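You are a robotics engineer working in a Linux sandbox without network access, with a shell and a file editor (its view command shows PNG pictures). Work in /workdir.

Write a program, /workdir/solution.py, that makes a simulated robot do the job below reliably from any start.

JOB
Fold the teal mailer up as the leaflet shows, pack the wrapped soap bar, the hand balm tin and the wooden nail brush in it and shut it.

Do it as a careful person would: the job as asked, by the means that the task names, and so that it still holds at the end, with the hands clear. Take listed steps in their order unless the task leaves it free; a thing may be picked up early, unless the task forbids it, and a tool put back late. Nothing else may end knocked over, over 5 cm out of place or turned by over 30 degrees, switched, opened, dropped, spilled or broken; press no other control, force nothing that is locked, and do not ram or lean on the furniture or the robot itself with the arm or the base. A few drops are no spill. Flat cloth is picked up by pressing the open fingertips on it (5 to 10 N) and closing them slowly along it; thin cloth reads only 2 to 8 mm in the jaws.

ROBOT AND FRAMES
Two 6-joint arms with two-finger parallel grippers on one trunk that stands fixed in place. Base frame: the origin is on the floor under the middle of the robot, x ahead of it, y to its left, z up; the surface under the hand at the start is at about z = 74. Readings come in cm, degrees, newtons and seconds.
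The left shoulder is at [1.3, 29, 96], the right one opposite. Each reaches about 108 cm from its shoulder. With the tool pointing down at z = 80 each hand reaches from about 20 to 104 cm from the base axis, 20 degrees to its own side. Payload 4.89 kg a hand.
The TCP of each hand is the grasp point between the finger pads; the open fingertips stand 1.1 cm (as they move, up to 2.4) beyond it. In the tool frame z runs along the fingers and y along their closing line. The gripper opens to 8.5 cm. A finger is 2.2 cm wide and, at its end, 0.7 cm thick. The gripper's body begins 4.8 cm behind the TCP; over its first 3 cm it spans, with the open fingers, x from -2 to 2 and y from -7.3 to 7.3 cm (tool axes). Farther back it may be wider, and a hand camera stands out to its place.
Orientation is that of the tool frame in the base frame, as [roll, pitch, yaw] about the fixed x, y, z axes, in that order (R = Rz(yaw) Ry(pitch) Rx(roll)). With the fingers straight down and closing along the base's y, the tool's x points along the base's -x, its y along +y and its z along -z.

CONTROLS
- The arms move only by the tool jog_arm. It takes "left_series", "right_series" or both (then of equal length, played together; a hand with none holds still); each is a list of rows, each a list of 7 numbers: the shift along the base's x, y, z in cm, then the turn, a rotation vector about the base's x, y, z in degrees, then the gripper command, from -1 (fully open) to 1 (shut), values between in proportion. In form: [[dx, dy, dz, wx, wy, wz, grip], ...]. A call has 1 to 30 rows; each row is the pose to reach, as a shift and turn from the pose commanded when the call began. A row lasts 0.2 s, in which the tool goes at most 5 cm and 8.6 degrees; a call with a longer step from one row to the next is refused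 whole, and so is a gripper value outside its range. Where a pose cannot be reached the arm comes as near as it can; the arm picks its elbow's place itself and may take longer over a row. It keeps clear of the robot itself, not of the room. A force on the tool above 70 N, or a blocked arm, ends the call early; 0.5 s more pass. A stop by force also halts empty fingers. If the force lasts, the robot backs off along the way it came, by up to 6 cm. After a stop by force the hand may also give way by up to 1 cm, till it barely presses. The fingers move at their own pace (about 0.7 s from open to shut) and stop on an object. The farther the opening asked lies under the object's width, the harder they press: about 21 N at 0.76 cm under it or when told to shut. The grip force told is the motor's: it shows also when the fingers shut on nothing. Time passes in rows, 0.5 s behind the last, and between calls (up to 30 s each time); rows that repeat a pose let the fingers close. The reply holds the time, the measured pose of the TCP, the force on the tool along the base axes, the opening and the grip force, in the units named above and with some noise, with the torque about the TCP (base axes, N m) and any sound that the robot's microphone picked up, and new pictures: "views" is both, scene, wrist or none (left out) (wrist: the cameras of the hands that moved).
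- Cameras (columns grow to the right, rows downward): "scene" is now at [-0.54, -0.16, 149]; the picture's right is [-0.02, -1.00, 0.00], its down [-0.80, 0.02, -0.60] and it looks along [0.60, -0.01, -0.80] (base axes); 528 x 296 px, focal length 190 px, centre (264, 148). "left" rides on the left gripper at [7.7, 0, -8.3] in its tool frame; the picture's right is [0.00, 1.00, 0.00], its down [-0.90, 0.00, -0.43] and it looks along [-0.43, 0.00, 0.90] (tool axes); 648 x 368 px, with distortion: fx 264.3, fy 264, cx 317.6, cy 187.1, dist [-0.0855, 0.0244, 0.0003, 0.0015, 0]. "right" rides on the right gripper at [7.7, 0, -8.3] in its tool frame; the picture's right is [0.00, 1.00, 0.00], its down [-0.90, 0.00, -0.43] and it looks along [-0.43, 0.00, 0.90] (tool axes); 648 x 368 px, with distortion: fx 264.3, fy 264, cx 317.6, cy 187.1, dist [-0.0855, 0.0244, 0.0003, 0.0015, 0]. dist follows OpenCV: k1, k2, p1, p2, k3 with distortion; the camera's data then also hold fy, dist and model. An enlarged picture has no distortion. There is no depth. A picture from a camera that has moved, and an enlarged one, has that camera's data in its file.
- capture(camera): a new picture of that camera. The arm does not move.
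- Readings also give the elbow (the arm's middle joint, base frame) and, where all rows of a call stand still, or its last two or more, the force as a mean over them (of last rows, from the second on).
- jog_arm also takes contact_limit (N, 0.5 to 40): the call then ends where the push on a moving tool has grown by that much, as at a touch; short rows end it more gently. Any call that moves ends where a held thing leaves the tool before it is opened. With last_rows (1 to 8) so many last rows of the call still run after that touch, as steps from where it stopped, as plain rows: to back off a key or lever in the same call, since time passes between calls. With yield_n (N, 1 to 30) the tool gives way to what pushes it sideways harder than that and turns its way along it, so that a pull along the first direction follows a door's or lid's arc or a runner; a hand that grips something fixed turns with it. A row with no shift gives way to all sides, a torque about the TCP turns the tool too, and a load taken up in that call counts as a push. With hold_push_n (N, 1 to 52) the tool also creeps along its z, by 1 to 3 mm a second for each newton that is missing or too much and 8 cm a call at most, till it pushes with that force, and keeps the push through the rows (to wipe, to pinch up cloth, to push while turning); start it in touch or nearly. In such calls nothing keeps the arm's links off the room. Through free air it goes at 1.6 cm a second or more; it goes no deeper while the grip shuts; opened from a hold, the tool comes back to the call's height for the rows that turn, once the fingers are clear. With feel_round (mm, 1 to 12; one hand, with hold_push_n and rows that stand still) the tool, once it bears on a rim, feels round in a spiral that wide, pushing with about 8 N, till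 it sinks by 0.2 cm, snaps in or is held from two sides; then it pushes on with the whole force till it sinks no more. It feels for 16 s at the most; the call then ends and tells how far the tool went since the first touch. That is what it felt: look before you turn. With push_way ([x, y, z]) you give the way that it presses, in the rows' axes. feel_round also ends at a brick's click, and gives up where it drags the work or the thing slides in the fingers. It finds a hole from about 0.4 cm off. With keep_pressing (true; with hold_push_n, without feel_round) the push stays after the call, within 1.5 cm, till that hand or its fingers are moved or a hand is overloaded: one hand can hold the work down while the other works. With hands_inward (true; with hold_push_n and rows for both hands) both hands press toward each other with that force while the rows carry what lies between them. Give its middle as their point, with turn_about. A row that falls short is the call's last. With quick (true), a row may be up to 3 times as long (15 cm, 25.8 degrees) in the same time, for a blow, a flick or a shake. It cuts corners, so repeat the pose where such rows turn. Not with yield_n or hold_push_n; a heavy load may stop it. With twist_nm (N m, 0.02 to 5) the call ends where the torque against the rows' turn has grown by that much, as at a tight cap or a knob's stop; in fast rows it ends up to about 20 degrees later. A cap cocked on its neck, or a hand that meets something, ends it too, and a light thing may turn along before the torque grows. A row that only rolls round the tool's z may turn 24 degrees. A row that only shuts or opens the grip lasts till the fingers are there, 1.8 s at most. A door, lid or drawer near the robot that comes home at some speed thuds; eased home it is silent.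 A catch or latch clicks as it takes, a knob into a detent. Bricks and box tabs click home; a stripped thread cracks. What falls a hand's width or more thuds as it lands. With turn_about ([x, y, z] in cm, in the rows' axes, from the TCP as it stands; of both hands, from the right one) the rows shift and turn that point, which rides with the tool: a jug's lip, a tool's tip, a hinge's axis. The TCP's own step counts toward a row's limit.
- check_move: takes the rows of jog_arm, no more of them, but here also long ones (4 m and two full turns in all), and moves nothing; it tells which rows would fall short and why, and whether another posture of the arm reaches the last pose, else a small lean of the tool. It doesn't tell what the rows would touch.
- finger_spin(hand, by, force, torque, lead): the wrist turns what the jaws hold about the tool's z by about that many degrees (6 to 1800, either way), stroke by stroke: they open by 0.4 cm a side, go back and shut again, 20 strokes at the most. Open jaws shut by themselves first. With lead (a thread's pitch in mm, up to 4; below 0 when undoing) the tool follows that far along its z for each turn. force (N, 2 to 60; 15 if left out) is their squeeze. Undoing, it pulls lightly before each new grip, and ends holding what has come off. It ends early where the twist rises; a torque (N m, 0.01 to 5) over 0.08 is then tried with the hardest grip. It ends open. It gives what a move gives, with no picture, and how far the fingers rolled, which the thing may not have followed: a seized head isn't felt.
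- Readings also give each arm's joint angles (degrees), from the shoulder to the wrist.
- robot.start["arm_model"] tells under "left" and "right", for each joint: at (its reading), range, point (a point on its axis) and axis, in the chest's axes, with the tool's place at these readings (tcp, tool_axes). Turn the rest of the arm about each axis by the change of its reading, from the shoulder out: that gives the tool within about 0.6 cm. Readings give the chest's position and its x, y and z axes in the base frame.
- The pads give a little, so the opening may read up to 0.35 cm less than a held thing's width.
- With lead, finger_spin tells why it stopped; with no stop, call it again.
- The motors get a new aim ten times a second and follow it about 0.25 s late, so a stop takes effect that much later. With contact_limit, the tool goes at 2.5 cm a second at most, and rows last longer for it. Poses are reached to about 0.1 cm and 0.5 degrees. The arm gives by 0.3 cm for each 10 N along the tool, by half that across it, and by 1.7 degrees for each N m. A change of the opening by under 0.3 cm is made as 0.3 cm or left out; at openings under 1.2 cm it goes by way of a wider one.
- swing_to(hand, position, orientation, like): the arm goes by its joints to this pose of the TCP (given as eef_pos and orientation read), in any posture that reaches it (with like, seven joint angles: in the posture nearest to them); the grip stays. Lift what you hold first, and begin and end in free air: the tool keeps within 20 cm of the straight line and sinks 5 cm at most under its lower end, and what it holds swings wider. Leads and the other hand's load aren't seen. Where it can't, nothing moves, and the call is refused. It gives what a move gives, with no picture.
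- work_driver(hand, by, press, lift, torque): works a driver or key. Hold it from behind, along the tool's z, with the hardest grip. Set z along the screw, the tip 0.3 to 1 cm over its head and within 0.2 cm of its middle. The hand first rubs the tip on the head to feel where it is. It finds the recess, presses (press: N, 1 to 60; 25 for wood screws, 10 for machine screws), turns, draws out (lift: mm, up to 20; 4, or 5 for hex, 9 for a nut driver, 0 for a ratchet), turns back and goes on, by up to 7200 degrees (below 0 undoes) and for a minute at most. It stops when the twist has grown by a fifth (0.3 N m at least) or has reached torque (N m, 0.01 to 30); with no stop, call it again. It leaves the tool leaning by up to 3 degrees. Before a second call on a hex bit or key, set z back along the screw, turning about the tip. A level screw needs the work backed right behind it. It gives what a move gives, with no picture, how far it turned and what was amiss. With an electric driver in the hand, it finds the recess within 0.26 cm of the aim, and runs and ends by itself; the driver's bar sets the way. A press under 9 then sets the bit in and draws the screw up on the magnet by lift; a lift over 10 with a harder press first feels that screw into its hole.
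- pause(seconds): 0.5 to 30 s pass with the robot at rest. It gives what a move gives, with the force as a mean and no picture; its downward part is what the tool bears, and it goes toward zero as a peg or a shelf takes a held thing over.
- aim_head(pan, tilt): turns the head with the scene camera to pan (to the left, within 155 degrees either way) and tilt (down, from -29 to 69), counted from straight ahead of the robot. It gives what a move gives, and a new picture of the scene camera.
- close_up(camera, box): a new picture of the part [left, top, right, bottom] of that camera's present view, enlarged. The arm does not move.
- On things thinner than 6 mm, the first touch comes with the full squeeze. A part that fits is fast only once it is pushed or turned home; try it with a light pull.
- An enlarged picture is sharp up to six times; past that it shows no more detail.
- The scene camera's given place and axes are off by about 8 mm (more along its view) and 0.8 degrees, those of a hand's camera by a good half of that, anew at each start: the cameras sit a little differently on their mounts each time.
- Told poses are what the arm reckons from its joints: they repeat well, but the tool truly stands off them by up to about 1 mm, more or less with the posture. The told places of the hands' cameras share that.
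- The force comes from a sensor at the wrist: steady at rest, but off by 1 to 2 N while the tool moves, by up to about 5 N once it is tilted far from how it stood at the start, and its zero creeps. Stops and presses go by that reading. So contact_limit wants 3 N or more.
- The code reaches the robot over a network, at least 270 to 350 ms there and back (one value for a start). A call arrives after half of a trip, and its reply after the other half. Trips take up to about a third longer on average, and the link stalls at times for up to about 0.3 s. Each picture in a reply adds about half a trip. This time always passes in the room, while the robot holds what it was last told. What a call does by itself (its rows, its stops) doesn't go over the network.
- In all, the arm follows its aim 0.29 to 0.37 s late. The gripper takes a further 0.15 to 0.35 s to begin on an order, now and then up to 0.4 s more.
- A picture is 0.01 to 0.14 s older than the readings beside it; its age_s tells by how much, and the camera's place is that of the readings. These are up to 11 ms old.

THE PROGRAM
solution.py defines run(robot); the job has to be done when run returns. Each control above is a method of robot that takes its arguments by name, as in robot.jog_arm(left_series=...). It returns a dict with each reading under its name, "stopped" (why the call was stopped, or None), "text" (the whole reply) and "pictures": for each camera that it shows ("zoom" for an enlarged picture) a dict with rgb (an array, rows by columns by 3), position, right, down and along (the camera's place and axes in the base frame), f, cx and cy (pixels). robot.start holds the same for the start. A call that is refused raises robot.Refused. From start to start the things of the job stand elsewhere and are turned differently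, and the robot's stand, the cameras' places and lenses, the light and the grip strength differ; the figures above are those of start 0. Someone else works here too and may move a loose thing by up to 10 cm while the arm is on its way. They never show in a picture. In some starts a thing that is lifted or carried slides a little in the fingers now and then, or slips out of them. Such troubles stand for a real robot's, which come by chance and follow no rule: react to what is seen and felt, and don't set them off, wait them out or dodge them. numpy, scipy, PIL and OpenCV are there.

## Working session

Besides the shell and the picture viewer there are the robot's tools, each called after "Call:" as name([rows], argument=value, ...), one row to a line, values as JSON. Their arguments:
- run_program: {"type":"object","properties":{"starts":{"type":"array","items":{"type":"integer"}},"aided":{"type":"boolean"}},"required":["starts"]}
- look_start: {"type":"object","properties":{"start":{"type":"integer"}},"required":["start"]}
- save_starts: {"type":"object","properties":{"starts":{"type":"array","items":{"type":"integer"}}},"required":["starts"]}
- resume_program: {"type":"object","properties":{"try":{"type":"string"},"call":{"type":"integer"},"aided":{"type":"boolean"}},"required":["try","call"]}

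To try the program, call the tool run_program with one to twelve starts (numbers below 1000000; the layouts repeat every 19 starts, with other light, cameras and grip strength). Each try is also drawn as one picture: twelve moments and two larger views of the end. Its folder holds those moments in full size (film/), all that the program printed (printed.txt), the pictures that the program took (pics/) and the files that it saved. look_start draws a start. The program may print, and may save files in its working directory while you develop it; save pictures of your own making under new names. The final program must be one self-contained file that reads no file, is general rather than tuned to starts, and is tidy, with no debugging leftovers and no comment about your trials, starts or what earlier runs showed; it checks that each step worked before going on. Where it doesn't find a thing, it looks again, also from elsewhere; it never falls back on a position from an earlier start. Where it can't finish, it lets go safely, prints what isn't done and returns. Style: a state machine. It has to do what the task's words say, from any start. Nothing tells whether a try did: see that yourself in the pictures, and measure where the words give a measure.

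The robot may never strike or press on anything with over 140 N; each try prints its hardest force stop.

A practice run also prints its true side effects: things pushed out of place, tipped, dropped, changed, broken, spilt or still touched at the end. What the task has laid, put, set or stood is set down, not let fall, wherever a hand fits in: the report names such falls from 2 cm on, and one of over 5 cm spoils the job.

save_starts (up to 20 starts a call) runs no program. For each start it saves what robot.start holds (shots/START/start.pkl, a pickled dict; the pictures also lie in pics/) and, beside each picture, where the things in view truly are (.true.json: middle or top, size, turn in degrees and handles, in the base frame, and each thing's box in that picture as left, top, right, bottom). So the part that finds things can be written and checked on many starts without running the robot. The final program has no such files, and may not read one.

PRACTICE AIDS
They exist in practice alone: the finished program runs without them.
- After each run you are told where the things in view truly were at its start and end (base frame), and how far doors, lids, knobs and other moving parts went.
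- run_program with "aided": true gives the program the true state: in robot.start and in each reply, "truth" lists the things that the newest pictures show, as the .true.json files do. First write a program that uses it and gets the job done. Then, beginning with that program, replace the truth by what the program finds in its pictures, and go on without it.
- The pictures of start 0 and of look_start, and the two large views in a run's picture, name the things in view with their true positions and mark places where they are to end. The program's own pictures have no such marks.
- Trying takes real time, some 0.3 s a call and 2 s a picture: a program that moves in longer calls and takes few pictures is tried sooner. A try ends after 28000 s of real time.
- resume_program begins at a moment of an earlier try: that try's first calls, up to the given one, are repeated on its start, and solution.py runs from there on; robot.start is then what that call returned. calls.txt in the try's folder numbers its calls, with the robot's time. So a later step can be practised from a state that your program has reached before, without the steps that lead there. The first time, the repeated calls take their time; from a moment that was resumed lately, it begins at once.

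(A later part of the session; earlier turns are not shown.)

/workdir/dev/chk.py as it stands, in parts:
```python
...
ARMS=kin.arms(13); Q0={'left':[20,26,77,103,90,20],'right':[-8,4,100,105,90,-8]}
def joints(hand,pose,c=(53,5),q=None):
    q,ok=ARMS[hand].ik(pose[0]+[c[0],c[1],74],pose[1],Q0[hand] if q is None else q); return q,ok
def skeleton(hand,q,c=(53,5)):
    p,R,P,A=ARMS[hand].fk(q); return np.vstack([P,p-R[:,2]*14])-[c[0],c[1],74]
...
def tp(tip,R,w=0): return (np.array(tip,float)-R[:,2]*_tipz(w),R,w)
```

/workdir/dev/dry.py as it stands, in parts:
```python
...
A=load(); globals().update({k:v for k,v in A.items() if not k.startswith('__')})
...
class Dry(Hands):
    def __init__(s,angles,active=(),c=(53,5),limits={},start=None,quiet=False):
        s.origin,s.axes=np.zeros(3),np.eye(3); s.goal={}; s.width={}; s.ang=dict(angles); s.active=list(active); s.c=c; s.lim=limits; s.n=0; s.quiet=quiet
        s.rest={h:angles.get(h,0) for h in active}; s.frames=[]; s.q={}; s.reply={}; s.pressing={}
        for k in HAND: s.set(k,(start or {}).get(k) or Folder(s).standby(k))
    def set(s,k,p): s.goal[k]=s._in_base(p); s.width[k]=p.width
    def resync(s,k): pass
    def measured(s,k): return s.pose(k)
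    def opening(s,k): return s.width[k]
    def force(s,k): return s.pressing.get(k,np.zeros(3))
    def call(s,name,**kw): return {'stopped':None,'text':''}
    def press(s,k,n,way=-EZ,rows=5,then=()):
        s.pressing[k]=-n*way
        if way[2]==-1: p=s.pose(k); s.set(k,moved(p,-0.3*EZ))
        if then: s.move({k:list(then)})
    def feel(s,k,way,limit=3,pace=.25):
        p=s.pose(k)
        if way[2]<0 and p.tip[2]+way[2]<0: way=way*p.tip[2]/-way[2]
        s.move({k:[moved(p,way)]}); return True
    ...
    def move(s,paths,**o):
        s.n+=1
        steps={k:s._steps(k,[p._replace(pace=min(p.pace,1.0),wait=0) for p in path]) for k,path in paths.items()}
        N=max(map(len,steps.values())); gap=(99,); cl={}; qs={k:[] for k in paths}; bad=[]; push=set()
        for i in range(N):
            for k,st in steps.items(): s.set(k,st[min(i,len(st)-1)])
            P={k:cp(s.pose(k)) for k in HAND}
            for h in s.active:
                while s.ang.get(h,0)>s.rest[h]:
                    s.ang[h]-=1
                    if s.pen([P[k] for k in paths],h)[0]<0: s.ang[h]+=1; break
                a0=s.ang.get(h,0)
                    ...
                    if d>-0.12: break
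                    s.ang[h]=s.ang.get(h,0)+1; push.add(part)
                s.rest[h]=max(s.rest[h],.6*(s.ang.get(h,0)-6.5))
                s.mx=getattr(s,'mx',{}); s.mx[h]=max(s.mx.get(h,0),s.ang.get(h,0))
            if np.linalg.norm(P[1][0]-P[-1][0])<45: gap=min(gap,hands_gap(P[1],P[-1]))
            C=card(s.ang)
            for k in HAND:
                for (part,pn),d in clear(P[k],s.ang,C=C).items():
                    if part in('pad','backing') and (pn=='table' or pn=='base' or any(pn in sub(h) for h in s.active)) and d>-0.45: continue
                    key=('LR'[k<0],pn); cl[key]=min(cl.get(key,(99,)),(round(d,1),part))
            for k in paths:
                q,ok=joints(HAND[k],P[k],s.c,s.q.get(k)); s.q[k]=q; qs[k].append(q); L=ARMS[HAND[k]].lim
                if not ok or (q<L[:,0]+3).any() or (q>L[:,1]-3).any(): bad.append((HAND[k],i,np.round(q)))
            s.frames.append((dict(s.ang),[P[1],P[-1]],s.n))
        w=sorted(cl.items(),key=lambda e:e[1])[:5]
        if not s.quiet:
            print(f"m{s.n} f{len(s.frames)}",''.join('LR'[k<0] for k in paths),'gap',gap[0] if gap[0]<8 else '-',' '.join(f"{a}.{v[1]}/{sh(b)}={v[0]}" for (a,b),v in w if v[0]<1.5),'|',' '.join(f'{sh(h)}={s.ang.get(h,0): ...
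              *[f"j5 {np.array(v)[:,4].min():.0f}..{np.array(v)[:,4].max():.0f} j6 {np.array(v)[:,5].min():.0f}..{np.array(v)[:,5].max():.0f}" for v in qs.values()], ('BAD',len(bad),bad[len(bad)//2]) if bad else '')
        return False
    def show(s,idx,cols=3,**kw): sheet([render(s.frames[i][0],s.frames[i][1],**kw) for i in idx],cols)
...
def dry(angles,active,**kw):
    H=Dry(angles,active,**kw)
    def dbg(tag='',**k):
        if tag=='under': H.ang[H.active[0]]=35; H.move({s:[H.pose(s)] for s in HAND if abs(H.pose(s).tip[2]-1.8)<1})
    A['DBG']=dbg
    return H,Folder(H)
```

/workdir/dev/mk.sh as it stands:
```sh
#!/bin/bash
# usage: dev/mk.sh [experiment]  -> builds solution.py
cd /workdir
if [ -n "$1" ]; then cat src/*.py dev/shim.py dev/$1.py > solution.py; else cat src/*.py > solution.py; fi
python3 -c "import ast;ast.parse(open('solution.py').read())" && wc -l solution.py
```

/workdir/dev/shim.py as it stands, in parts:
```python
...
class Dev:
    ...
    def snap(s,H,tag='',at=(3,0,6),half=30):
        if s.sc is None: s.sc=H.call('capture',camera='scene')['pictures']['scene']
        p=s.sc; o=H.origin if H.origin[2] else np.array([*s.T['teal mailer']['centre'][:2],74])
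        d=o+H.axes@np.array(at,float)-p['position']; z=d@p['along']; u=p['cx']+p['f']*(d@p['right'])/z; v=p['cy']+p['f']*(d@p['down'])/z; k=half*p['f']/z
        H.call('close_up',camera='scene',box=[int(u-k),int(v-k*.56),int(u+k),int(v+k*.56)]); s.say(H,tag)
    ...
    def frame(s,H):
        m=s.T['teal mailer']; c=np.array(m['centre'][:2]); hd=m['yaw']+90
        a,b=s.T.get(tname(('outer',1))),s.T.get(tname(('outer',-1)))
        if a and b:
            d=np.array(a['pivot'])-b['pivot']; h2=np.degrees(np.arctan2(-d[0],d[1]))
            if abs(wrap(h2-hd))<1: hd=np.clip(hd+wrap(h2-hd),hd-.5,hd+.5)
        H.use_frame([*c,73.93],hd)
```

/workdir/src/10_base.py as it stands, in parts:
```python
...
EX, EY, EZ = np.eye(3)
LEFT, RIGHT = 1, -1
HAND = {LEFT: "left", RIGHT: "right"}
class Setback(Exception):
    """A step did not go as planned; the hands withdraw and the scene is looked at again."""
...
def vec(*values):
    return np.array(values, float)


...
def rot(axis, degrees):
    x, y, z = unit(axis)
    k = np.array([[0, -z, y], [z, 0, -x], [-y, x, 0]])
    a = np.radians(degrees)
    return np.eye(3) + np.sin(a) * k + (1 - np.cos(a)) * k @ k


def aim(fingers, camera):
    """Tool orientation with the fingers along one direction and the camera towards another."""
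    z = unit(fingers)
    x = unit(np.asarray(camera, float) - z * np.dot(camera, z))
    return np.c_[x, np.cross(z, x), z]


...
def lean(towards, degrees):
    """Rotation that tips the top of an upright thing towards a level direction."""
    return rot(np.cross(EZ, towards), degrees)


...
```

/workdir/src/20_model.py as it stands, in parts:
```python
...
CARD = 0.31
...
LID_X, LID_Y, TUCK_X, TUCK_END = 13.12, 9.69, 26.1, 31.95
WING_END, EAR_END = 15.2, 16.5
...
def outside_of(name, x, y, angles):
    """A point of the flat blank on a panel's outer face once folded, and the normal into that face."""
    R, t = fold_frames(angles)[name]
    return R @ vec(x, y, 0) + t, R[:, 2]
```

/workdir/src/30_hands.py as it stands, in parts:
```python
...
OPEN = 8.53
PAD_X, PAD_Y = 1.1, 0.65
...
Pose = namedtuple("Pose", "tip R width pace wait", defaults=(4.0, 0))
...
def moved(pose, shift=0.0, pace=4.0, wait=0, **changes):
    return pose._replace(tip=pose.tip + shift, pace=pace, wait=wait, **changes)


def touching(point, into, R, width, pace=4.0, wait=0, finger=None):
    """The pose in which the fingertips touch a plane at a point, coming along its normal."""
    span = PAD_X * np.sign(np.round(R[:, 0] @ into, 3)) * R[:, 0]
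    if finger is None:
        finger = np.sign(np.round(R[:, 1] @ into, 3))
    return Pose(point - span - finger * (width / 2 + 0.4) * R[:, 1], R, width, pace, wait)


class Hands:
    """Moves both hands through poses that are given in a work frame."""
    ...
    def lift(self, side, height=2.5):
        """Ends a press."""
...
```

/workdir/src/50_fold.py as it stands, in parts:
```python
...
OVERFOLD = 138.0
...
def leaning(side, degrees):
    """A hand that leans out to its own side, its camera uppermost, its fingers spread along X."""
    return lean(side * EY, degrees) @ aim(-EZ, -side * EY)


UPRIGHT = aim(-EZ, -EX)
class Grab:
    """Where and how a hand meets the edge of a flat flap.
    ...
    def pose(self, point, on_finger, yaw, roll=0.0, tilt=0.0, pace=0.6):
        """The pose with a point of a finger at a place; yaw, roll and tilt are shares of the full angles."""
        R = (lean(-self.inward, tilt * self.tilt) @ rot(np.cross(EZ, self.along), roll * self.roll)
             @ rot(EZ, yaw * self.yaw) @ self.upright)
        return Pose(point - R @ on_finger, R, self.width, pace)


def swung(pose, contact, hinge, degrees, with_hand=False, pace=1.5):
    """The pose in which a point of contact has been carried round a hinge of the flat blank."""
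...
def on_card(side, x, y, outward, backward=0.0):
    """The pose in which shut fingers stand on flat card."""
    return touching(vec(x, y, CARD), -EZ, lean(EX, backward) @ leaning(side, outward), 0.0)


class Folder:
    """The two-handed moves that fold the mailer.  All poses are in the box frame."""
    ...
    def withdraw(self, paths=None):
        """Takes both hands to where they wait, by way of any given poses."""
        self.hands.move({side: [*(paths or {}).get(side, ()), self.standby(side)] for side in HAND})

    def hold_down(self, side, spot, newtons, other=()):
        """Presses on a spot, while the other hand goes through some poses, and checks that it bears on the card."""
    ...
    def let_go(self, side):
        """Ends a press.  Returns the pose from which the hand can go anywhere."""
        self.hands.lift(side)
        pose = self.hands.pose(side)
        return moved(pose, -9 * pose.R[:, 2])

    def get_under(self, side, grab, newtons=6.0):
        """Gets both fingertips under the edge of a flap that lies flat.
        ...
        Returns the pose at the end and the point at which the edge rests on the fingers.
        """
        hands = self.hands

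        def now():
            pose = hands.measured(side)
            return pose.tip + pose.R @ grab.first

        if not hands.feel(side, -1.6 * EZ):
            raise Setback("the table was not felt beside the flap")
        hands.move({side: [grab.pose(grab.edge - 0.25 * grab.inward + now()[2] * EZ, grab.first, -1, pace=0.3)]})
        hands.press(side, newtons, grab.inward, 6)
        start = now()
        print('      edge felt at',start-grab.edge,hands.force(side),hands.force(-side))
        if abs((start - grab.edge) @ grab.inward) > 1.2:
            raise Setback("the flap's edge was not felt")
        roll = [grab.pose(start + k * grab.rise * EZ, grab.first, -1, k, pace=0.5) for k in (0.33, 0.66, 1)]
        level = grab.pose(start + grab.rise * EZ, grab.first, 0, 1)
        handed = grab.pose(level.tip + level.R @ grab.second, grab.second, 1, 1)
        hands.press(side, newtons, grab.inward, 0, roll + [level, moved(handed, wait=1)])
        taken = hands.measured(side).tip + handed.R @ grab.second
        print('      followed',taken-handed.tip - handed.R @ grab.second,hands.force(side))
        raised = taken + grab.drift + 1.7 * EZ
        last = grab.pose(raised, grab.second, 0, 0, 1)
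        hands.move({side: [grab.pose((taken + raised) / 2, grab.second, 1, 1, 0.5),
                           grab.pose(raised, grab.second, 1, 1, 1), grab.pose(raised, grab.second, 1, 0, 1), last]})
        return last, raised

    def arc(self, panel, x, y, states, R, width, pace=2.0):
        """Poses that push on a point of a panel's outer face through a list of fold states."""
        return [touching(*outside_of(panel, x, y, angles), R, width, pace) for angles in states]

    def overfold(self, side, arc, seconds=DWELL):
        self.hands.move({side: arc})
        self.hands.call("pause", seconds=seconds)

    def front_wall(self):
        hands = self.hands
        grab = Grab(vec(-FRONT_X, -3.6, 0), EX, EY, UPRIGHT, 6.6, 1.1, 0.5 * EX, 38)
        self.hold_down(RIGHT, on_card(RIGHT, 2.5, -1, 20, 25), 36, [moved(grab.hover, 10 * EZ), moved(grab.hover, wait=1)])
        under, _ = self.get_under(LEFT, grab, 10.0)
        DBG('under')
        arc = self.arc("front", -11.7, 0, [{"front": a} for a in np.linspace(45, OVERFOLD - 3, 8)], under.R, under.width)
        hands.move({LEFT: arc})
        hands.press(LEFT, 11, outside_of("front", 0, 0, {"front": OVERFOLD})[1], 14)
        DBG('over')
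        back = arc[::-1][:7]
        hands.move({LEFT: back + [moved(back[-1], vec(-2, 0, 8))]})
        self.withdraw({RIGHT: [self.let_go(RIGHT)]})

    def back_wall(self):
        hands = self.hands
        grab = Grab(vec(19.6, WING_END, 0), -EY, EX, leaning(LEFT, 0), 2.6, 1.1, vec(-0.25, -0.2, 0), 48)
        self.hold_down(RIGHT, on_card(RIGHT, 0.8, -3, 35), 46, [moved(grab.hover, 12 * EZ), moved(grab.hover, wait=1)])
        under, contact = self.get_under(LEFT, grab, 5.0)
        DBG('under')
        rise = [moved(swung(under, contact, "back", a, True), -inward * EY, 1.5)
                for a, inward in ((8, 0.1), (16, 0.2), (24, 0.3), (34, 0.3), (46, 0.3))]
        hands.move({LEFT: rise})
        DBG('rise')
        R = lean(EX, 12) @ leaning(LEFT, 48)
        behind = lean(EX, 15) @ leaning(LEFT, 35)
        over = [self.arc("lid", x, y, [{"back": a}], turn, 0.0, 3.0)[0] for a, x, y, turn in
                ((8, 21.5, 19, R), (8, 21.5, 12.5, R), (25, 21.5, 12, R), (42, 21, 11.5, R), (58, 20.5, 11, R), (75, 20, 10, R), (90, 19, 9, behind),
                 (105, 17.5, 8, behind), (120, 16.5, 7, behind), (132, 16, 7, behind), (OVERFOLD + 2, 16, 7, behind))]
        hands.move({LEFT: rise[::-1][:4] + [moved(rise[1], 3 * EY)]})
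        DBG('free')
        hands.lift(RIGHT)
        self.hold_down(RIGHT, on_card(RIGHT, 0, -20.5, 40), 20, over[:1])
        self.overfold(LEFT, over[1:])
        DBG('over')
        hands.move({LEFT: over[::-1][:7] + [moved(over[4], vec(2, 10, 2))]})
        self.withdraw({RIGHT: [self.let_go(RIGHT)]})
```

```bash
cd /workdir; python3 - <<'EOF'
s=open('src/50_fold.py').read()
i=s.index("        if not hands.feel(side, -1.6 * EZ):"); j=s.index("    def arc(self")
s=s[:i]+'''        if not hands.feel(side, -1.6 * EZ):
            raise Setback("the table was not felt beside the flap")
        hands.move({side: [grab.pose(grab.edge - 0.25 * grab.inward + (now()[2] + 0.04) * EZ, grab.first, -1, pace=0.3)]})
        hands.press(side, newtons, grab.inward, 8)
        start = now()
        print('      edge felt at',start-grab.edge,hands.force(side),hands.force(-side))
        if abs((start - grab.edge) @ grab.inward) > 1.2:
            raise Setback("the flap's edge was not felt")
        start += 0.12 * grab.inward
        roll = [grab.pose(start + k * grab.rise * EZ, grab.first, -1, k, pace=0.5) for k in (0, 0.33, 0.66, 1)]
        level = grab.pose(start + grab.rise * EZ, grab.first, 0, 1)
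        taken = level.tip + level.R @ grab.second + 0.05 * grab.inward
        tilting = [grab.pose(taken + k * 1.7 * EZ + k * (0.4 + 0.6 * k) * grab.drift * grab.inward, grab.second, 1, 1, k)
                   for k in (0, 0.5, 1)]
        raised = taken + 1.9 * EZ + (grab.drift + 0.9) * grab.inward
        last = grab.pose(raised, grab.second, 0, 0, 1)
        hands.move({side: roll + [level] + tilting + [last]})
        return last

'''+s[j:]
s=s.replace("UPRIGHT, 6.6, 1.1, 0.5 * EX, 38)","UPRIGHT, 6.6, 1.1, 0.6, 38)").replace("under, _ = self.get_under(LEFT, grab, 10.0)","under = self.get_under(LEFT, grab, 10.0)")
i=s.index("    def back_wall(self)")
s=s[:i]+'''    def back_wall(self):
        hands = self.hands
        grab = Grab(vec(19.6, WING_END, 0), -EY, EX, leaning(LEFT, 0), 2.6, 1.1, 0.7, 48)
        self.hold_down(RIGHT, on_card(RIGHT, 0.8, -3, 35), 46, [moved(grab.hover, 12 * EZ), moved(grab.hover, wait=1)])
        under = self.get_under(LEFT, grab, 7.0)
        DBG('under')
        crease = vec(21.0, LID_Y + 1.3, 1.1)
        deep = touching(crease, EZ - EY, under.R, 1.0)
        deep = Pose(crease - PAD_X * under.R[:, 0], under.R, 1.0)
        rise = [swung(deep, crease, "back", a, True, 1.2) for a in (5, 12, 20, 32, 44, 56, 68, 80)]
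        hands.move({LEFT: rise})
        DBG('rise')
        R = lean(EX, 15) @ leaning(LEFT, 45)
        behind = lean(EX, 15) @ leaning(LEFT, 35)
        over = [self.arc("lid", x, y, [{"back": a}], turn, 0.0, 3.0)[0] for a, x, y, turn in
                ((22, 21, 19, R), (22, 21, 9, R), (42, 21, 8.5, R), (58, 20.5, 8.5, R), (75, 20, 8, R), (90, 19, 8, behind),
                 (105, 17.5, 7, behind), (120, 16.5, 7, behind), (132, 16, 7, behind), (OVERFOLD + 2, 16, 7, behind))]
        hands.move({LEFT: rise[::-1][:6] + [moved(rise[2], 8 * EY)]})
        DBG('free')
        hands.lift(RIGHT)
        self.hold_down(RIGHT, on_card(RIGHT, 0, -20.5, 40), 24, over[:1])
        self.overfold(LEFT, over[1:])
        DBG('over')
        hands.move({LEFT: over[::-1][:7] + [moved(over[3], vec(2, 14, 2))]})
        self.withdraw({RIGHT: [self.let_go(RIGHT)]})
'''
open('src/50_fold.py','w').write(s)
EOF
cat > dev/t3.py <<'EOF'
from dry import *
H,F=dry({'front':78},[('wing',1)])
def dbg(tag='',**k):
    if tag=='under': H.ang['wing',1]=40; H.ang['back']=0; H.active=['back']; H.rest['back']=0; H.ang['back']=6; H.mx['back']=0
    if tag=='free': H.ang['wing',1]=20
A['DBG']=dbg
F.back_wall()
EOF
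cd dev; python3 t3.py | grep -v '^    ' | tail -9; cd ..
cat > dev/x1.py <<'EOF'
def run(robot):
    global DBG
    D=Dev(robot); H=Hands(D); D.snap(H); D.frame(H); F=Folder(H)
    DBG=lambda tag='',**k: D.snap(H,tag,**k)
    F.back_wall(); DBG('back done')
EOF
dev/mk.sh x1
```

```text
m4 f61 L gap - L.follower/wingL=0.3 L.follower/table=0.5 R.follower/base=0.6 R.follower/table=0.9 | wingL=0(0) j5 43..90 j6 55..103 
m5 f88 L gap - L.follower/wingL=-0.1 R.coupler/lid=0.6 R.follower/base=0.6 R.follower/table=0.9 R.coupler/back=1.0 | back=81(81) follower j5 30..42 j6 79..86 
m6 f117 L gap - L.follower/wingL=-0.1 R.coupler/lid=0.2 R.follower/base=0.6 R.coupler/back=0.7 R.follower/table=0.9 | back=46(84) spring j5 30..40 j6 67..86 
m7 f120 R gap - R.follower/base=1.4 | back=46(84) j5 57..57 j6 112..112 
m8 f157 RL gap - R.pad/innerR=0.3 R.follower/table=1.1 | back=46(84) j5 50..57 j6 74..111 j5 41..49 j6 68..75 
m9 f198 L gap - L.coupler/lid=-0.1 L.coupler/wingL=-0.1 R.pad/innerR=0.1 L.coupler/tuck=0.3 R.follower/table=0.8 | back=139(139) coupler backing follower pad j5 46..55 j6 76..93 
m10 f235 L gap - L.coupler/wingL=0.0 L.follower/lid=0.0 R.pad/innerR=0.1 L.coupler/tuck=0.3 R.follower/table=0.8 | back=79(139) j5 46..55 j6 70..93 
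m11 f238 R gap - R.pad/innerR=0.9 | back=79(139) j5 50..50 j6 85..85 
m12 f262 LR gap -  | back=79(139) j5 52..90 j6 71..85 j5 50..90 j6 76..99 
480 solution.py
```

```bash
cd /workdir; sed -i 's/on_card(RIGHT, 0.8, -3, 35), 46/on_card(RIGHT, -0.4, -3, 35), 46/' src/50_fold.py; dev/mk.sh x1
```

```text
480 solution.py
```

Call:
resume_program(try="029_start12", call=15, aided=true)

```text
start 12: the program crashed; ended at 64 s after 10 calls; force stops 0; side effects: gift box is still touched; gift box left dust is still touched; picture: runs/032_start12/film.png
truly, at the start (base frame, cm): teal mailer middle [53.2, 3.0, 74.1], turned -87.0 degrees; wrapped soap bar middle [43.5, 34.6, 75.0], turned -22.0 degrees; teal mailer inside top [53.6, 3.0, 74.3], turned -87.0 degrees; hand balm tin middle [64.5, -27.9, 74.9], turned 95.0 degrees; wooden nail brush middle [45.6, -28.2, 75.0], turned -145.0 degrees; teal mailer left inner wall middle [52.1, 24.2, 74.1], turned to 0.0 degrees (shut 90.0, open 0.0); teal mailer left wall top middle [52.2, 20.7, 74.1], turned to 0.0 degrees (shut 90.0, open 0.0); teal mailer left back ear middle [62.2, 17.0, 74.1], turned to 0.0 degrees (shut 90.0, open 0.0); teal mailer left outer wall middle [52.4, 17.1, 74.1], turned to 0.0 degrees (shut 90.0, open 0.0); teal mailer left lid wing middle [72.3, 16.2, 74.1], turned to 0.0 degrees (shut 90.0, open 0.0); teal mailer left front ear middle [42.7, 16.0, 74.1], turned to -0.0 degrees (shut 90.0, open 0.0); teal mailer right inner wall middle [54.3, -18.2, 74.1], turned to 0.0 degrees (shut 90.0, open 0.0); leaflet middle [87.0, -32.5, 87.3], turned -94.0 degrees; teal mailer right wall top middle [54.1, -14.7, 74.1], turned to 0.0 degrees (shut 90.0, open 0.0); teal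 mailer back wall middle [63.1, 3.5, 74.1], turned to -0.0 degrees (shut 90.0, open 0.0); teal mailer right outer wall middle [53.9, -11.1, 74.1], turned to 0.0 degrees (shut 90.0, open 0.0)
truly, at the end (base frame, cm): teal mailer middle [53.6, 2.9, 74.1], turned -88.0 degrees; wrapped soap bar middle [43.5, 34.6, 75.0], turned -22.0 degrees; teal mailer inside top [54.0, 2.9, 74.3], turned -88.0 degrees; hand balm tin middle [64.5, -27.9, 74.9], turned 95.0 degrees; wooden nail brush middle [45.6, -28.2, 75.0], turned -145.0 degrees; teal mailer left lid wing middle [60.4, 14.6, 87.2], turned to 42.3 degrees (shut 90.0, open 0.0); teal mailer front wall middle [46.3, 2.6, 77.3], turned to 78.6 degrees (shut 90.0, open 0.0); teal mailer back wall middle [60.9, 3.1, 77.3], turned to 76.9 degrees (shut 90.0, open 0.0); teal mailer right outer wall middle [54.0, -11.2, 74.2], turned to 0.1 degrees (shut 90.0, open 0.0); teal mailer left back ear middle [60.5, 16.6, 77.2], turned to 0.0 degrees (shut 90.0, open 0.0); teal mailer right front ear middle [46.7, -10.8, 77.2], turned to -0.9 degrees (shut 90.0, open 0.0); teal mailer right back ear middle [61.3, -10.4, 77.2], turned to 0.0 degrees (shut 90.0, open 0.0); teal mailer lid middle [62.4, 3.1, 86.9], turned to 7.1 degrees (shut 90.0, open 0.0); teal mailer right wall top middle [54.1, -14.8, 74.2], turned to 0.0 degrees (shut 90.0, open 0.0); teal mailer tuck flap middle [63.4, 3.2, 96.3], turned to 0.0 degrees (shut 90.0, open 0.0); teal mailer left outer wall middle [53.1, 17.0, 74.2], turned to 0.0 degrees (shut 90.0, open 0.0)
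truly, parts that move: teal mailer left inner wall turns from 90 (shut) to 0 (open) degrees: 0 at the start, 0 to 0 on the way, -0 at the end; teal mailer left wall top turns from 90 (shut) to 0 (open) degrees: 0 at the start, 0 to 0 on the way, -0 at the end; teal mailer left back ear turns from 90 (shut) to 0 (open) degrees: 0 at the start, 0 to 0 on the way, 0 at the end; teal mailer left outer wall turns from 90 (shut) to 0 (open) degrees: 0 at the start, 0 to 0.1 on the way, 0 at the end; teal mailer left lid wing turns from 90 (shut) to 0 (open) degrees: 0 at the start, 0 to 42.3 on the way, 42.3 at the end; teal mailer left front ear turns from 90 (shut) to 0 (open) degrees: -0 at the start, -0.9 to -0 on the way, -0.9 at the end; teal mailer right inner wall turns from 90 (shut) to 0 (open) degrees: 0 at the start, 0 to 0 on the way, -0 at the end; teal mailer right wall top turns from 90 (shut) to 0 (open) degrees: 0 at the start, 0 to 0 on the way, 0 at the end
[2 t=38]  L [46.  29.6 93.7] F[ 0. -0.  0.] w0.0 R [ 48.8 -24.3  93.9] F[0. 0. 0.] w0.0
       front=79 fearL=-1 fearR=-1 [53.4, 3.0, 74.2] -87.0 0
      hold -0.06036774496806285 [-7.   -2.21 33.74]
      edge felt at [0.09 0.12 0.05] [-0.29  5.97  2.87] [-9.25 -2.12 46.5 ]
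[9 t=58] under L [21.5 13.4  1.5] F[ 1.  3. -1.] w2.6 R [-0.3 -2.3  0.9] F[-6. -7. 45.] w0.0
       front=79 back=4 lid=3 wingL=26 fearR=-1 [53.5, 2.9, 74.1] -88.0 0
      # 10 STOP stopped in row 21 (left hand): the arm was blocked; the commanded pose is now the measured one
Traceback (most recent call last):
  File "solution.py", line 480, in run
    F.back_wall(); DBG('back done')
    ~~~~~~~~~~~^^
  File "solution.py", line 424, in back_wall
    hands.move({LEFT: rise})
    ~~~~~~~~~~^^^^^^^^^^^^^^
  File "solution.py", line 252, in move
    raise Setback(f"a move ended early: {stopped or 'out of reach'}")
<run_path>.Setback: a move ended early: stopped in row 21 (left hand): the arm was blocked; the commanded pose is now the measured one
```

```bash
cd /workdir; ls runs/032_start12/film runs/032_start12; tail -5 runs/032_start12/calls.txt
```

```text
runs/032_start12:
calls.txt
film
film.png
pics
printed.txt
solution.py

runs/032_start12/film:
00_35s.png
01_39s.png
02_39s.png
03_44s.png
04_44s.png
05_51s.png
06_51s.png
07_58s.png
08_58s.png
09_64s.png
10_64s.png
11_64s.png
21 51.3 s jog_arm
22 54.1 s jog_arm
23 58.1 s jog_arm
24 58.5 s close_up
25 64.2 s jog_arm
```

View /workdir/runs/032_start12/film.png

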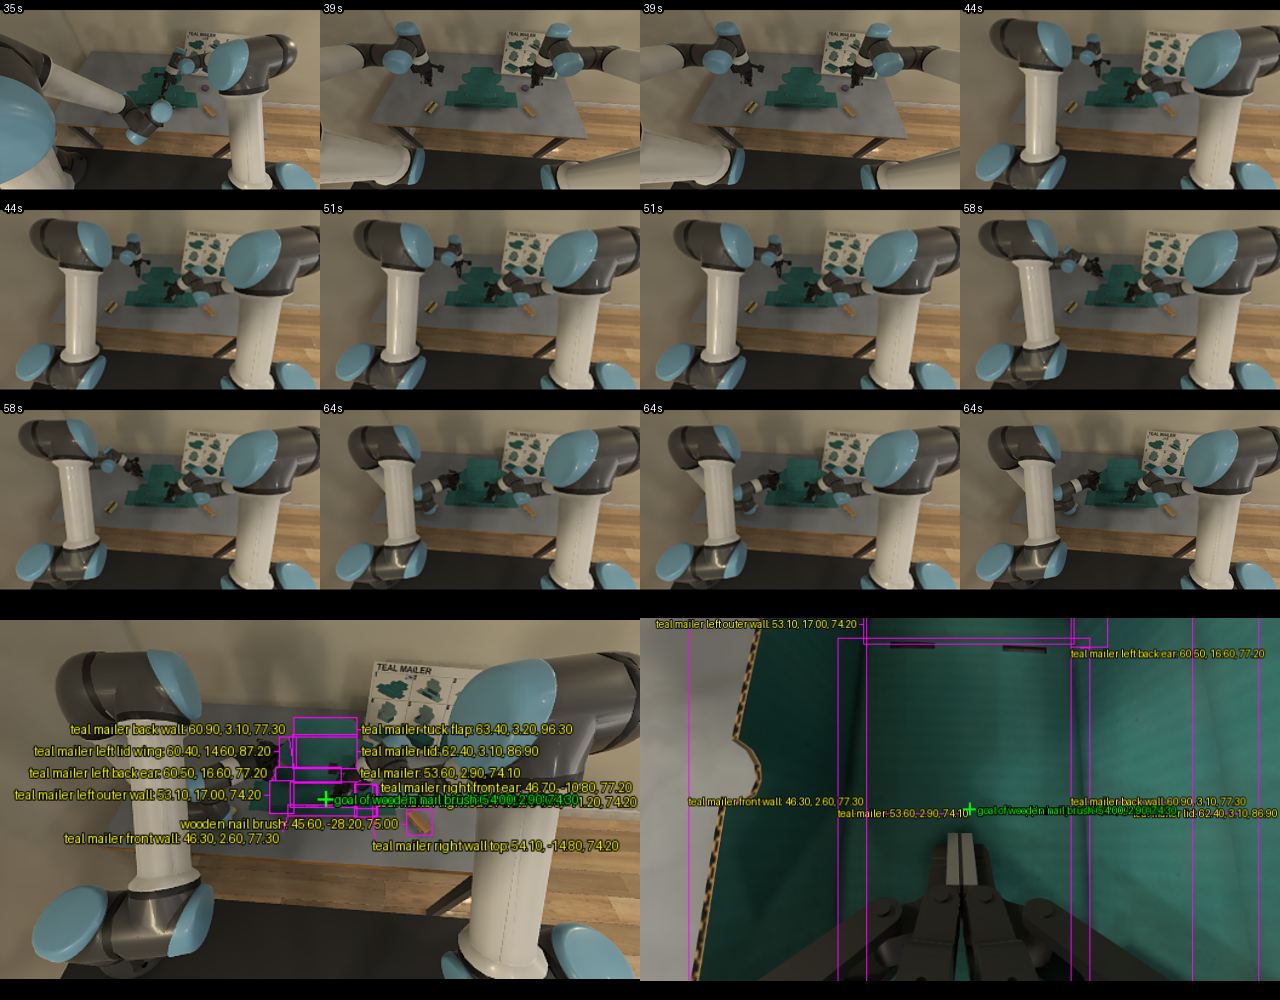

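```bash
cd /workdir/dev; python3 - <<'EOF'
from chk import *
a=ARMS['left']; print(a.at); print(a.pt); print(a.ax); print(a.tcp)
for deg in (0,20,44,56,68,80):
    R=rot(-EY,deg)@lean(EY,48)@aim(-EZ,-EY); c=vec(6.65,10.95,0)+rot(-EY,deg)@vec(14.35,0,1.1)
    q,ok=joints('left',tp(c,R),(53.5,3),q if deg else None); print(deg,q,ok); print(skeleton('left',q,(53.5,3))[2:].round(0).tolist())
EOF
```

```text
[  0.88  15.71  97.39 113.09  90.04   0.91]
[[  6.    42.    96.  ]
 [  5.79  28.2   96.  ]
 [ 17.5   41.12 136.91]
 [ 53.55  40.57 121.53]
 [ 53.35  27.87 121.53]
 [ 63.35  27.72 111.53]]
[[ 0.    0.   -1.  ]
 [ 0.02  1.    0.  ]
 [ 0.02  1.    0.  ]
 [-0.02 -1.    0.  ]
 [ 1.   -0.02 -0.  ]
 [ 0.   -0.    1.  ]]
[63.35 27.73 97.32]
0 [ -4.32  49.49  90.11 134.81  42.19  83.55] True
[[-15.0, 41.0, 50.0], [10.0, 43.0, 20.0], [11.0, 30.0, 20.0], [21.0, 23.0, 12.0], [21.0, 23.0, 12.0]]
20 [ -4.85  43.25 103.56 161.54  40.56  82.98] True
[[-18.0, 41.0, 53.0], [3.0, 43.0, 20.0], [4.0, 30.0, 20.0], [16.0, 23.0, 16.0], [16.0, 23.0, 16.0]]
44 [ -5.8   41.52 117.13 197.48  38.16  83.25] True
[[-19.0, 41.0, 54.0], [-5.0, 43.0, 17.0], [-4.0, 30.0, 17.0], [8.0, 23.0, 19.0], [9.0, 23.0, 19.0]]
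56 [ -6.41  43.81 122.   217.17  36.83  84.02] True
[[-18.0, 42.0, 53.0], [-9.0, 43.0, 15.0], [-7.0, 30.0, 15.0], [5.0, 23.0, 19.0], [5.0, 23.0, 19.0]]
68 [ -7.12  48.24 125.   237.65  35.48  85.41] True
[[-16.0, 42.0, 50.0], [-11.0, 43.0, 11.0], [-10.0, 30.0, 11.0], [1.0, 23.0, 18.0], [1.0, 23.0, 18.0]]
80 [ -7.89  54.24 125.82 258.14  34.25  87.58] True
[[-13.0, 43.0, 47.0], [-13.0, 43.0, 8.0], [-12.0, 30.0, 8.0], [-3.0, 23.0, 16.0], [-3.0, 23.0, 16.0]]
```

```bash
cd /workdir; python3 - <<'EOF'
s=open('dev/dry.py').read()
s=s.replace("""            s.frames.append(""","""            SK={}
            for k in HAND:
                if k not in s.q: s.q[k]=joints(HAND[k],P[k],s.c)[0]
                SK[k]=skeleton(HAND[k],s.q[k],s.c)[2:]; low=min(low,SK[k][1:4,2].min())
                SK[k]=np.vstack([np.linspace(a,b,8) for a,b in zip(SK[k],SK[k][1:])])
            arm=min(arm,np.linalg.norm(SK[1][:,None]-SK[-1],axis=2).min())
            s.frames.append(""").replace("gap=(99,); cl={}","gap=(99,); low=arm=99; cl={}")
s=s.replace("""'gap',gap[0] if gap[0]<8 else '-',""","""*(['gap',gap] if gap[0]<6 else []),*([f'LOW {low:.0f}'] if low<14 else []),*([f'ARMS {arm:.0f}'] if arm<22 else []),""")
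s=s.replace("if part in('pad','backing') and","if part in('pad','backing','follower') and")
open('dev/dry.py','w').write(s)
s=open('src/50_fold.py').read()
i=s.index("        deep = touching(crease"); j=s.index("        hands.move({LEFT: rise})")
s=s[:i]+'''        rise = []
        for angle in (5, 12, 20, 32, 44, 56, 68, 80):
            R = rot(under.R[:, 0], -0.55 * angle) @ under.R
            rise.append(swung(Pose(crease - PAD_X * R[:, 0], R, 1.0), crease, "back", angle, True, 1.2))
'''+s[j:]
open('src/50_fold.py','w').write(s)
EOF
cd dev; python3 t3.py | grep -v '^    ' | tail -9; cd ..; dev/mk.sh x1
```

```text
m4 f61 L LOW 12  | wingL=0(0) j5 43..90 j6 55..103 
m5 f88 L LOW 13 L.spring/wingL=-0.1 R.coupler/lid=1.3 | back=85(85) spring follower j5 42..56 j6 49..77 
m6 f117 L L.spring/wingL=-0.1 R.coupler/lid=1.3 | back=47(85) j5 43..56 j6 49..68 
m7 f120 R  | back=47(85) j5 57..57 j6 112..112 
m8 f157 RL R.pad/innerR=0.3 | back=47(85) j5 50..57 j6 74..111 j5 46..49 j6 62..75 
m9 f198 L L.coupler/lid=-0.1 L.coupler/wingL=-0.1 R.pad/innerR=0.1 L.coupler/tuck=0.3 | back=139(139) pad coupler backing follower j5 46..55 j6 76..93 
m10 f235 L L.coupler/wingL=0.0 L.coupler/lid=0.1 R.pad/innerR=0.1 L.coupler/tuck=0.3 | back=79(139) j5 46..55 j6 70..93 
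m11 f238 R R.pad/innerR=0.9 | back=79(139) j5 50..50 j6 85..85 
m12 f262 LR  | back=79(139) j5 52..90 j6 71..85 j5 50..90 j6 76..99 
481 solution.py
```

Call:
resume_program(try="029_start12", call=15, aided=true)

```text
start 12: the program ran to its end; ended at 100 s after 23 calls; force stops 0; side effects: none; picture: runs/033_start12/film.png
truly, at the start (base frame, cm): teal mailer middle [53.2, 3.0, 74.1], turned -87.0 degrees; wrapped soap bar middle [43.5, 34.6, 75.0], turned -22.0 degrees; teal mailer inside top [53.6, 3.0, 74.3], turned -87.0 degrees; hand balm tin middle [64.5, -27.9, 74.9], turned 95.0 degrees; wooden nail brush middle [45.6, -28.2, 75.0], turned -145.0 degrees; teal mailer left inner wall middle [52.1, 24.2, 74.1], turned to 0.0 degrees (shut 90.0, open 0.0); teal mailer left wall top middle [52.2, 20.7, 74.1], turned to 0.0 degrees (shut 90.0, open 0.0); teal mailer left back ear middle [62.2, 17.0, 74.1], turned to 0.0 degrees (shut 90.0, open 0.0); teal mailer left outer wall middle [52.4, 17.1, 74.1], turned to 0.0 degrees (shut 90.0, open 0.0); teal mailer left lid wing middle [72.3, 16.2, 74.1], turned to 0.0 degrees (shut 90.0, open 0.0); teal mailer left front ear middle [42.7, 16.0, 74.1], turned to -0.0 degrees (shut 90.0, open 0.0); teal mailer right inner wall middle [54.3, -18.2, 74.1], turned to 0.0 degrees (shut 90.0, open 0.0); leaflet middle [87.0, -32.5, 87.3], turned -94.0 degrees; teal mailer right wall top middle [54.1, -14.7, 74.1], turned to 0.0 degrees (shut 90.0, open 0.0); teal mailer back wall middle [63.1, 3.5, 74.1], turned to -0.0 degrees (shut 90.0, open 0.0); teal mailer right outer wall middle [53.9, -11.1, 74.1], turned to 0.0 degrees (shut 90.0, open 0.0)
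truly, at the end (base frame, cm): teal mailer middle [53.5, 2.9, 74.1], turned -88.0 degrees; wrapped soap bar middle [43.5, 34.6, 75.0], turned -22.0 degrees; teal mailer inside top [53.9, 2.9, 74.3], turned -88.0 degrees; hand balm tin middle [64.5, -27.9, 74.9], turned 95.0 degrees; wooden nail brush middle [45.6, -28.2, 75.0], turned -145.0 degrees; teal mailer left lid wing middle [61.8, 15.1, 87.2], turned to 22.7 degrees (shut 90.0, open 0.0); teal mailer left front ear middle [45.8, 16.2, 77.2], turned to -0.9 degrees (shut 90.0, open 0.0); teal mailer right lid wing middle [63.4, -9.0, 87.0], turned to 0.0 degrees (shut 90.0, open 0.0); teal mailer right front ear middle [46.5, -10.8, 77.2], turned to -0.9 degrees (shut 90.0, open 0.0); teal mailer right inner wall middle [54.1, -18.3, 74.1], turned to 0.2 degrees (shut 90.0, open 0.0); teal mailer left inner wall middle [52.9, 24.1, 74.2], turned to 0.1 degrees (shut 90.0, open 0.0); teal mailer left wall top middle [53.0, 20.6, 74.2], turned to 0.1 degrees (shut 90.0, open 0.0); teal mailer right wall top middle [54.0, -14.8, 74.2], turned to -0.3 degrees (shut 90.0, open 0.0); teal mailer left outer wall middle [53.1, 17.0, 74.2], turned to 0.0 degrees (shut 90.0, open 0.0); teal mailer right outer wall middle [53.9, -11.2, 74.2], turned to 0.0 degrees (shut 90.0, open 0.0); teal mailer right back ear middle [61.3, -10.4, 77.2], turned to -0.9 degrees (shut 90.0, open 0.0)
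truly, parts that move: teal mailer left inner wall turns from 90 (shut) to 0 (open) degrees: 0 at the start, 0 to 0.1 on the way, 0.1 at the end; teal mailer left wall top turns from 90 (shut) to 0 (open) degrees: 0 at the start, 0 to 0.1 on the way, 0.1 at the end; teal mailer left back ear turns from 90 (shut) to 0 (open) degrees: 0 at the start, -6.3 to 0 on the way, -0.9 at the end; teal mailer left outer wall turns from 90 (shut) to 0 (open) degrees: 0 at the start, 0 to 0.1 on the way, 0 at the end; teal mailer left lid wing turns from 90 (shut) to 0 (open) degrees: 0 at the start, 0 to 45.6 on the way, 22.7 at the end; teal mailer left front ear turns from 90 (shut) to 0 (open) degrees: -0 at the start, -0.9 to -0 on the way, -0.9 at the end; teal mailer right inner wall turns from 90 (shut) to 0 (open) degrees: 0 at the start, 0 to 0.3 on the way, 0.2 at the end; teal mailer right wall top turns from 90 (shut) to 0 (open) degrees: 0 at the start, -0.3 to 0 on the way, -0.3 at the end
[2 t=38]  L [46.  29.6 93.7] F[ 0. -0.  0.] w0.0 R [ 48.8 -24.3  93.9] F[0. 0. 0.] w0.0
       front=79 fearL=-1 fearR=-1 [53.4, 3.0, 74.2] -87.0 0
      hold -0.06036774496806285 [-7.   -2.21 33.74]
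      edge felt at [0.09 0.12 0.05] [-0.29  5.97  2.87] [-9.25 -2.12 46.5 ]
[9 t=58] under L [21.4 13.4  1.4] F[ 1.  3. -2.] w2.6 R [-0.3 -2.3  0.9] F[-6. -7. 46.] w0.0
       front=79 back=4 lid=3 wingL=26 fearR=-1 [53.6, 2.9, 74.1] -88.0 0
[11 t=64] rise L [ 8.8 11.6 14. ] F[ 2.  2. -1.] w1.0 R [-0.3 -2.3  0.9] F[-6. -7. 46.] w0.0
       front=79 back=78 lid=7 wingL=44 fearR=-1 [53.6, 2.9, 74.1] -88.0 0
[13 t=70] free L [19.9 19.4  5.1] F[ 0. -0. -1.] w1.0 R [-0.2 -2.3  0.9] F[-5. -7. 46.] w0.0
       front=79 back=30 fearL=-1 wingL=22 fearR=-1 [53.6, 2.9, 74.1] -88.0 0
      hold -0.05615357123486553 [-3.86 -0.53 20.22]
[19 t=88] over L [0.1 5.8 6.8] F[ 4. -1.  0.] w0.0 R [  0.  -19.6   1. ] F[-5. -0. 24.] w0.0
       back=139 lid=7 fearL=-1 bearL=-6 wingL=23 fearR=-1 bearR=-6 [53.5, 2.9, 74.1] -88.0 0
[23 t=99] back done L [-6.1 26.7 19.8] F[ 0.  0. -0.] w0.0 R [ -6. -27.  20.] F[ 0. -1.  0.] w0.0
       fearL=-1 wingL=23 fearR=-1 bearR=-1 [53.5, 2.9, 74.1] -88.0 0
```

```bash
cd /workdir; cat >> src/50_fold.py <<'EOF'

    def on_base(self, side):
        """Where a hand holds the base down between the walls, its camera out of the other hand's way."""
        return touching(vec(-0.3, side * 3, CARD), -EZ, lean(side * EY, 15) @ aim(-EZ, side * EY), 0.0)

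    def ears(self, side, angles):
        hands = self.hands
        R = lean(side * EY, 45) @ UPRIGHT
        arcs = [self.arc((wall + " ear", side), x, side * 15.0,
                         [{**angles, (wall + " ear", side): a} for a in (-22, *np.linspace(10, OVERFOLD - 3, 7))], R, 0.0)
                for wall, x in (("front", -10.0), ("back", 10.0))]
        outside = [moved(arc[0], vec(0, side * 6, 2)) for arc in arcs]
        self.hold_down(-side, self.on_base(-side), 24, [moved(outside[0], 9 * EZ), outside[0]])
        for arc, out in zip(arcs, outside):
            self.overfold(side, [out] + arc)
            DBG('ear over')
            hands.move({side: [arc[-2], arc[-3], arc[-4], moved(arc[-4], side * 7 * EY)]})
        self.withdraw({side: [moved(hands.pose(side), vec(-3, side * 2, 8))], -side: [self.let_go(-side)]})

    def side_wall(self, side):
        hands = self.hands
        outer, top, inner = ((name, side) for name in ("outer", "top", "inner"))
        grab = Grab(vec(-3.6, side * 24.4, 0), -side * EY, EX, leaning(side, 0), 6.6, 1.2, 0.45, 48)
        self.hold_down(-side, self.on_base(-side), 34, [moved(grab.hover, 12 * EZ), moved(grab.hover, wait=1)])
        under = self.get_under(side, grab, 7.0)
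        DBG('under')
        contact = vec(0, side * 22.6, 0)
        arc = [Pose(outside_of(inner, *contact[:2], {outer: a})[0] - PAD_X * under.R[:, 0], under.R, 3.0, 1.2)
               for a in (16, 24, 33, 42)]
        arc += self.arc(inner, *contact[:2], [{outer: a} for a in (55, 70, 85)], under.R, 3.0)
        hands.move({side: arc})
        DBG('up')
        rolled = self.arc(inner, *contact[:2], [{outer: 90, top: min(a, 90), inner: max(a - 90, 0)} for a in (20, 45, 70, 90, 105)],
                          under.R, 3.0)
        self.overfold(side, rolled, 1.0)
        DBG('rolled')
        hands.move({side: [rolled[-2], rolled[-3], rolled[-4], moved(rolled[-4], vec(0, side * 6, 3)), moved(rolled[-4], vec(0, side * 14, 3))]})
        DBG('free')

    def tuck_in_side(self, side):
        hands = self.hands

        def straddle(tilt, width, y, z, pace=1.0, wait=0):
            R = lean(side * EY, tilt) @ UPRIGHT
            return Pose(vec(0, side * y, z) - side * R[:, 1] * np.sign(R[1, 1]) * width / 2, R, width, pace, wait)

        hands.move({side: [straddle(45, OPEN, 21, 9, 4.0), straddle(45, OPEN, 17.5, 3.6, 3.0), straddle(45, OPEN, 11.0, 2.6)]})
        DBG('straddled')
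        hands.move({side: [straddle(40, 6.0, 11.0, 2.6), straddle(30, 4.6, 11.0, 2.6, wait=1), straddle(20, 3.4, 11.0, 2.4, wait=1)]})
        DBG('half')
        hands.move({side: [straddle(10, 2.2, 11.0, 2.2, wait=1), straddle(0, 1.2, 11.0, 2.0, wait=2)]})
        DBG('nearly')
        pinch = hands.pose(side)
        hands.move({side: [moved(pinch, width=0.0, wait=6)]})
        DBG('squeezed')
        hands.move({side: [moved(pinch, width=3.5, wait=3), moved(pinch, 7 * EZ, width=3.5)]})
        DBG('released')
        self.withdraw({-side: [self.let_go(-side)]})
EOF
cat > dev/t3.py <<'EOF'
from dry import *
an={'front':78,'back':77,'lid':1,('wing',1):23}
for s in(1,-1):
    H,F=dry(an,[('front ear',s),('back ear',s)]); F.ears(s,{'front':78,'back':77}); an=H.ang
H,F=dry(an,[('outer',-1),('top',-1),('inner',-1)],limits={('outer',-1):90,('top',-1):90}); F.side_wall(-1); F.tuck_in_side(-1)
n=len(H.frames); H.show(np.linspace(70,n-50,12).astype(int),4,eye=(-70,-15,15),at=(0,-8,6),f=900,size=(400,300))
EOF
cd dev; python3 t3.py | grep -v '^    '
```

```text
m1 f36 RL  | fearL=0(0) bearL=0(0) j5 76..90 j6 107..297 j5 50..87 j6 -33..77 ('BAD', 27, ('right', 22, array([ 22.,  22., 107., 133.,  76., 278.])))
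m2 f60 L  | fearL=134(134) bearL=0(0) follower backing pad j5 45..50 j6 -33..-5 
m3 f74 L  | fearL=76(134) bearL=0(0) j5 45..48 j6 -27..-7 
m4 f112 L L.xbox/wingL=-0.8 | fearL=76(134) bearL=133(133) follower backing pad j5 45..48 j6 -26..-5 
m5 f126 L L.xbox/wingL=-0.5 | fearL=76(134) bearL=75(133) j5 45..47 j6 -23..-6 
m6 f129 R  | fearL=76(134) bearL=75(133) j5 77..77 j6 297..297 ('BAD', 3, ('right', 1, array([ 26.,  34., 106., 147.,  77., 297.])))
m7 f163 LR  | fearL=76(134) bearL=75(133) j5 47..90 j6 -27..85 j5 76..90 j6 295..459 ('BAD', 34, ('right', 17, array([ 20.,  12., 117., 139.,  82., 356.])))
m1 f36 LR  | fearR=0(0) bearR=0(0) j5 75..90 j6 94..287 j5 46..88 j6 -12..92 ('BAD', 26, ('left', 23, array([ 13.,  16., 115., 134.,  75., 276.])))
m2 f60 R  | fearR=134(134) bearR=0(0) follower backing pad j5 45..46 j6 -12..12 
m3 f74 R  | fearR=76(134) bearR=0(0) j5 45..46 j6 -9..11 
m4 f112 R R.xbox/wingR=-0.2 | fearR=76(134) bearR=133(133) follower backing pad j5 45..46 j6 -9..11 
m5 f126 R R.xbox/wingR=0.4 | fearR=76(134) bearR=75(133) j5 45..45 j6 -7..10 
m6 f129 L  | fearR=76(134) bearR=75(133) j5 76..76 j6 287..287 ('BAD', 3, ('left', 1, array([ 17.,  29., 116., 149.,  76., 287.])))
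m7 f163 LR  | fearR=76(134) bearR=75(133) j5 75..90 j6 285..445 j5 45..90 j6 -11..99 ('BAD', 34, ('left', 17, array([  8.,   5., 125., 138.,  80., 344.])))
m1 f36 LR  | outerR=0(0) topR=0(0) innerR=0(0) j5 75..90 j6 94..287 j5 90..90 j6 99..101 ('BAD', 26, ('left', 23, array([ 13.,  16., 115., 134.,  75., 276.])))
m2 f37 R  | outerR=0(0) topR=0(0) innerR=0(0) j5 90..90 j6 101..101 
m3 f40 R  | outerR=0(0) topR=0(0) innerR=0(0) j5 90..90 j6 102..102 
m4 f55 R LOW 12  | outerR=0(0) topR=0(0) innerR=0(0) j5 43..90 j6 62..102 
m5 f56 R LOW 12  | outerR=16(16) topR=0(0) innerR=0(0) j5 43..43 j6 74..74 
m6 f74 R LOW 14  | outerR=85(85) topR=0(0) innerR=0(0) follower pad j5 42..43 j6 73..92 
m7 f88 R gap (3.57, 'pad', 'xbox') R.spring/innerR=1.1 R.spring/topR=1.2 | outerR=90(90) topR=90(90) innerR=12(12) pad j5 42..43 j6 94..106 
m8 f110 R gap (3.57, 'pad', 'xbox') R.palm/innerR=1.1 | outerR=50(90) topR=50(90) innerR=3(12) j5 42..43 j6 78..106 
m9 f136 R gap (3.73, 'xbox', 'backing') R.follower/fearR=0.0 R.follower/bearR=0.0 | outerR=90(90) topR=69(90) innerR=3(12) follower backing pad j5 43..46 j6 -4..71 
m10 f142 R gap (4.78, 'xbox', 'follower') ARMS 21 R.pad/fearR=-0.0 R.follower/bearR=0.1 R.spring/topR=1.3 R.spring/innerR=1.3 | outerR=90(90) topR=90(90) innerR=53(53) pad j5 48..71 j6 12..18 
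m11 f146 R gap (2.77, 'coupler', 'xbox') ARMS 17 R.follower/fearR=0.0 R.follower/bearR=0.0 R.spring/outerR=0.2 R.spring/topR=0.2 R.spring/innerR=0.4 | outerR=90(90) topR=90(90) innerR=87(87) backing pad j5 76..90 j6 20..25 
m12 f147 R gap (2.98, 'xbox', 'driver') ARMS 17 R.backing/innerR=-0.7 R.backing/outerR=-0.6 R.spring/topR=-0.4 R.follower/fearR=0.1 R.follower/bearR=0.2 | outerR=90(90) topR=90(90) innerR=112(112) backing pad j5 90..90 j6 25..25 
m13 f155 R gap (2.42, 'coupler', 'xbox') ARMS 17 R.pad/bearR=-0.1 R.pad/fearR=0.0 R.spring/outerR=0.6 R.spring/topR=0.6 R.spring/innerR=0.8 | outerR=50(90) topR=50(90) innerR=63(112) j5 90..90 j6 25..25 
m14 f158 L gap (3.51, 'coupler', 'xbox') ARMS 18  | outerR=50(90) topR=50(90) innerR=63(112) j5 76..76 j6 287..287 ('BAD', 3, ('left', 1, array([ 17.,  29., 116., 149.,  76., 287.])))
m15 f192 LR gap (4.36, 'coupler', 'xbox') ARMS 19  | outerR=50(90) topR=50(90) innerR=63(112) j5 75..90 j6 285..445 j5 90..90 j6 29..99 ('BAD', 34, ('left', 17, array([  8.,   5., 125., 138.,  80., 344.])))
```

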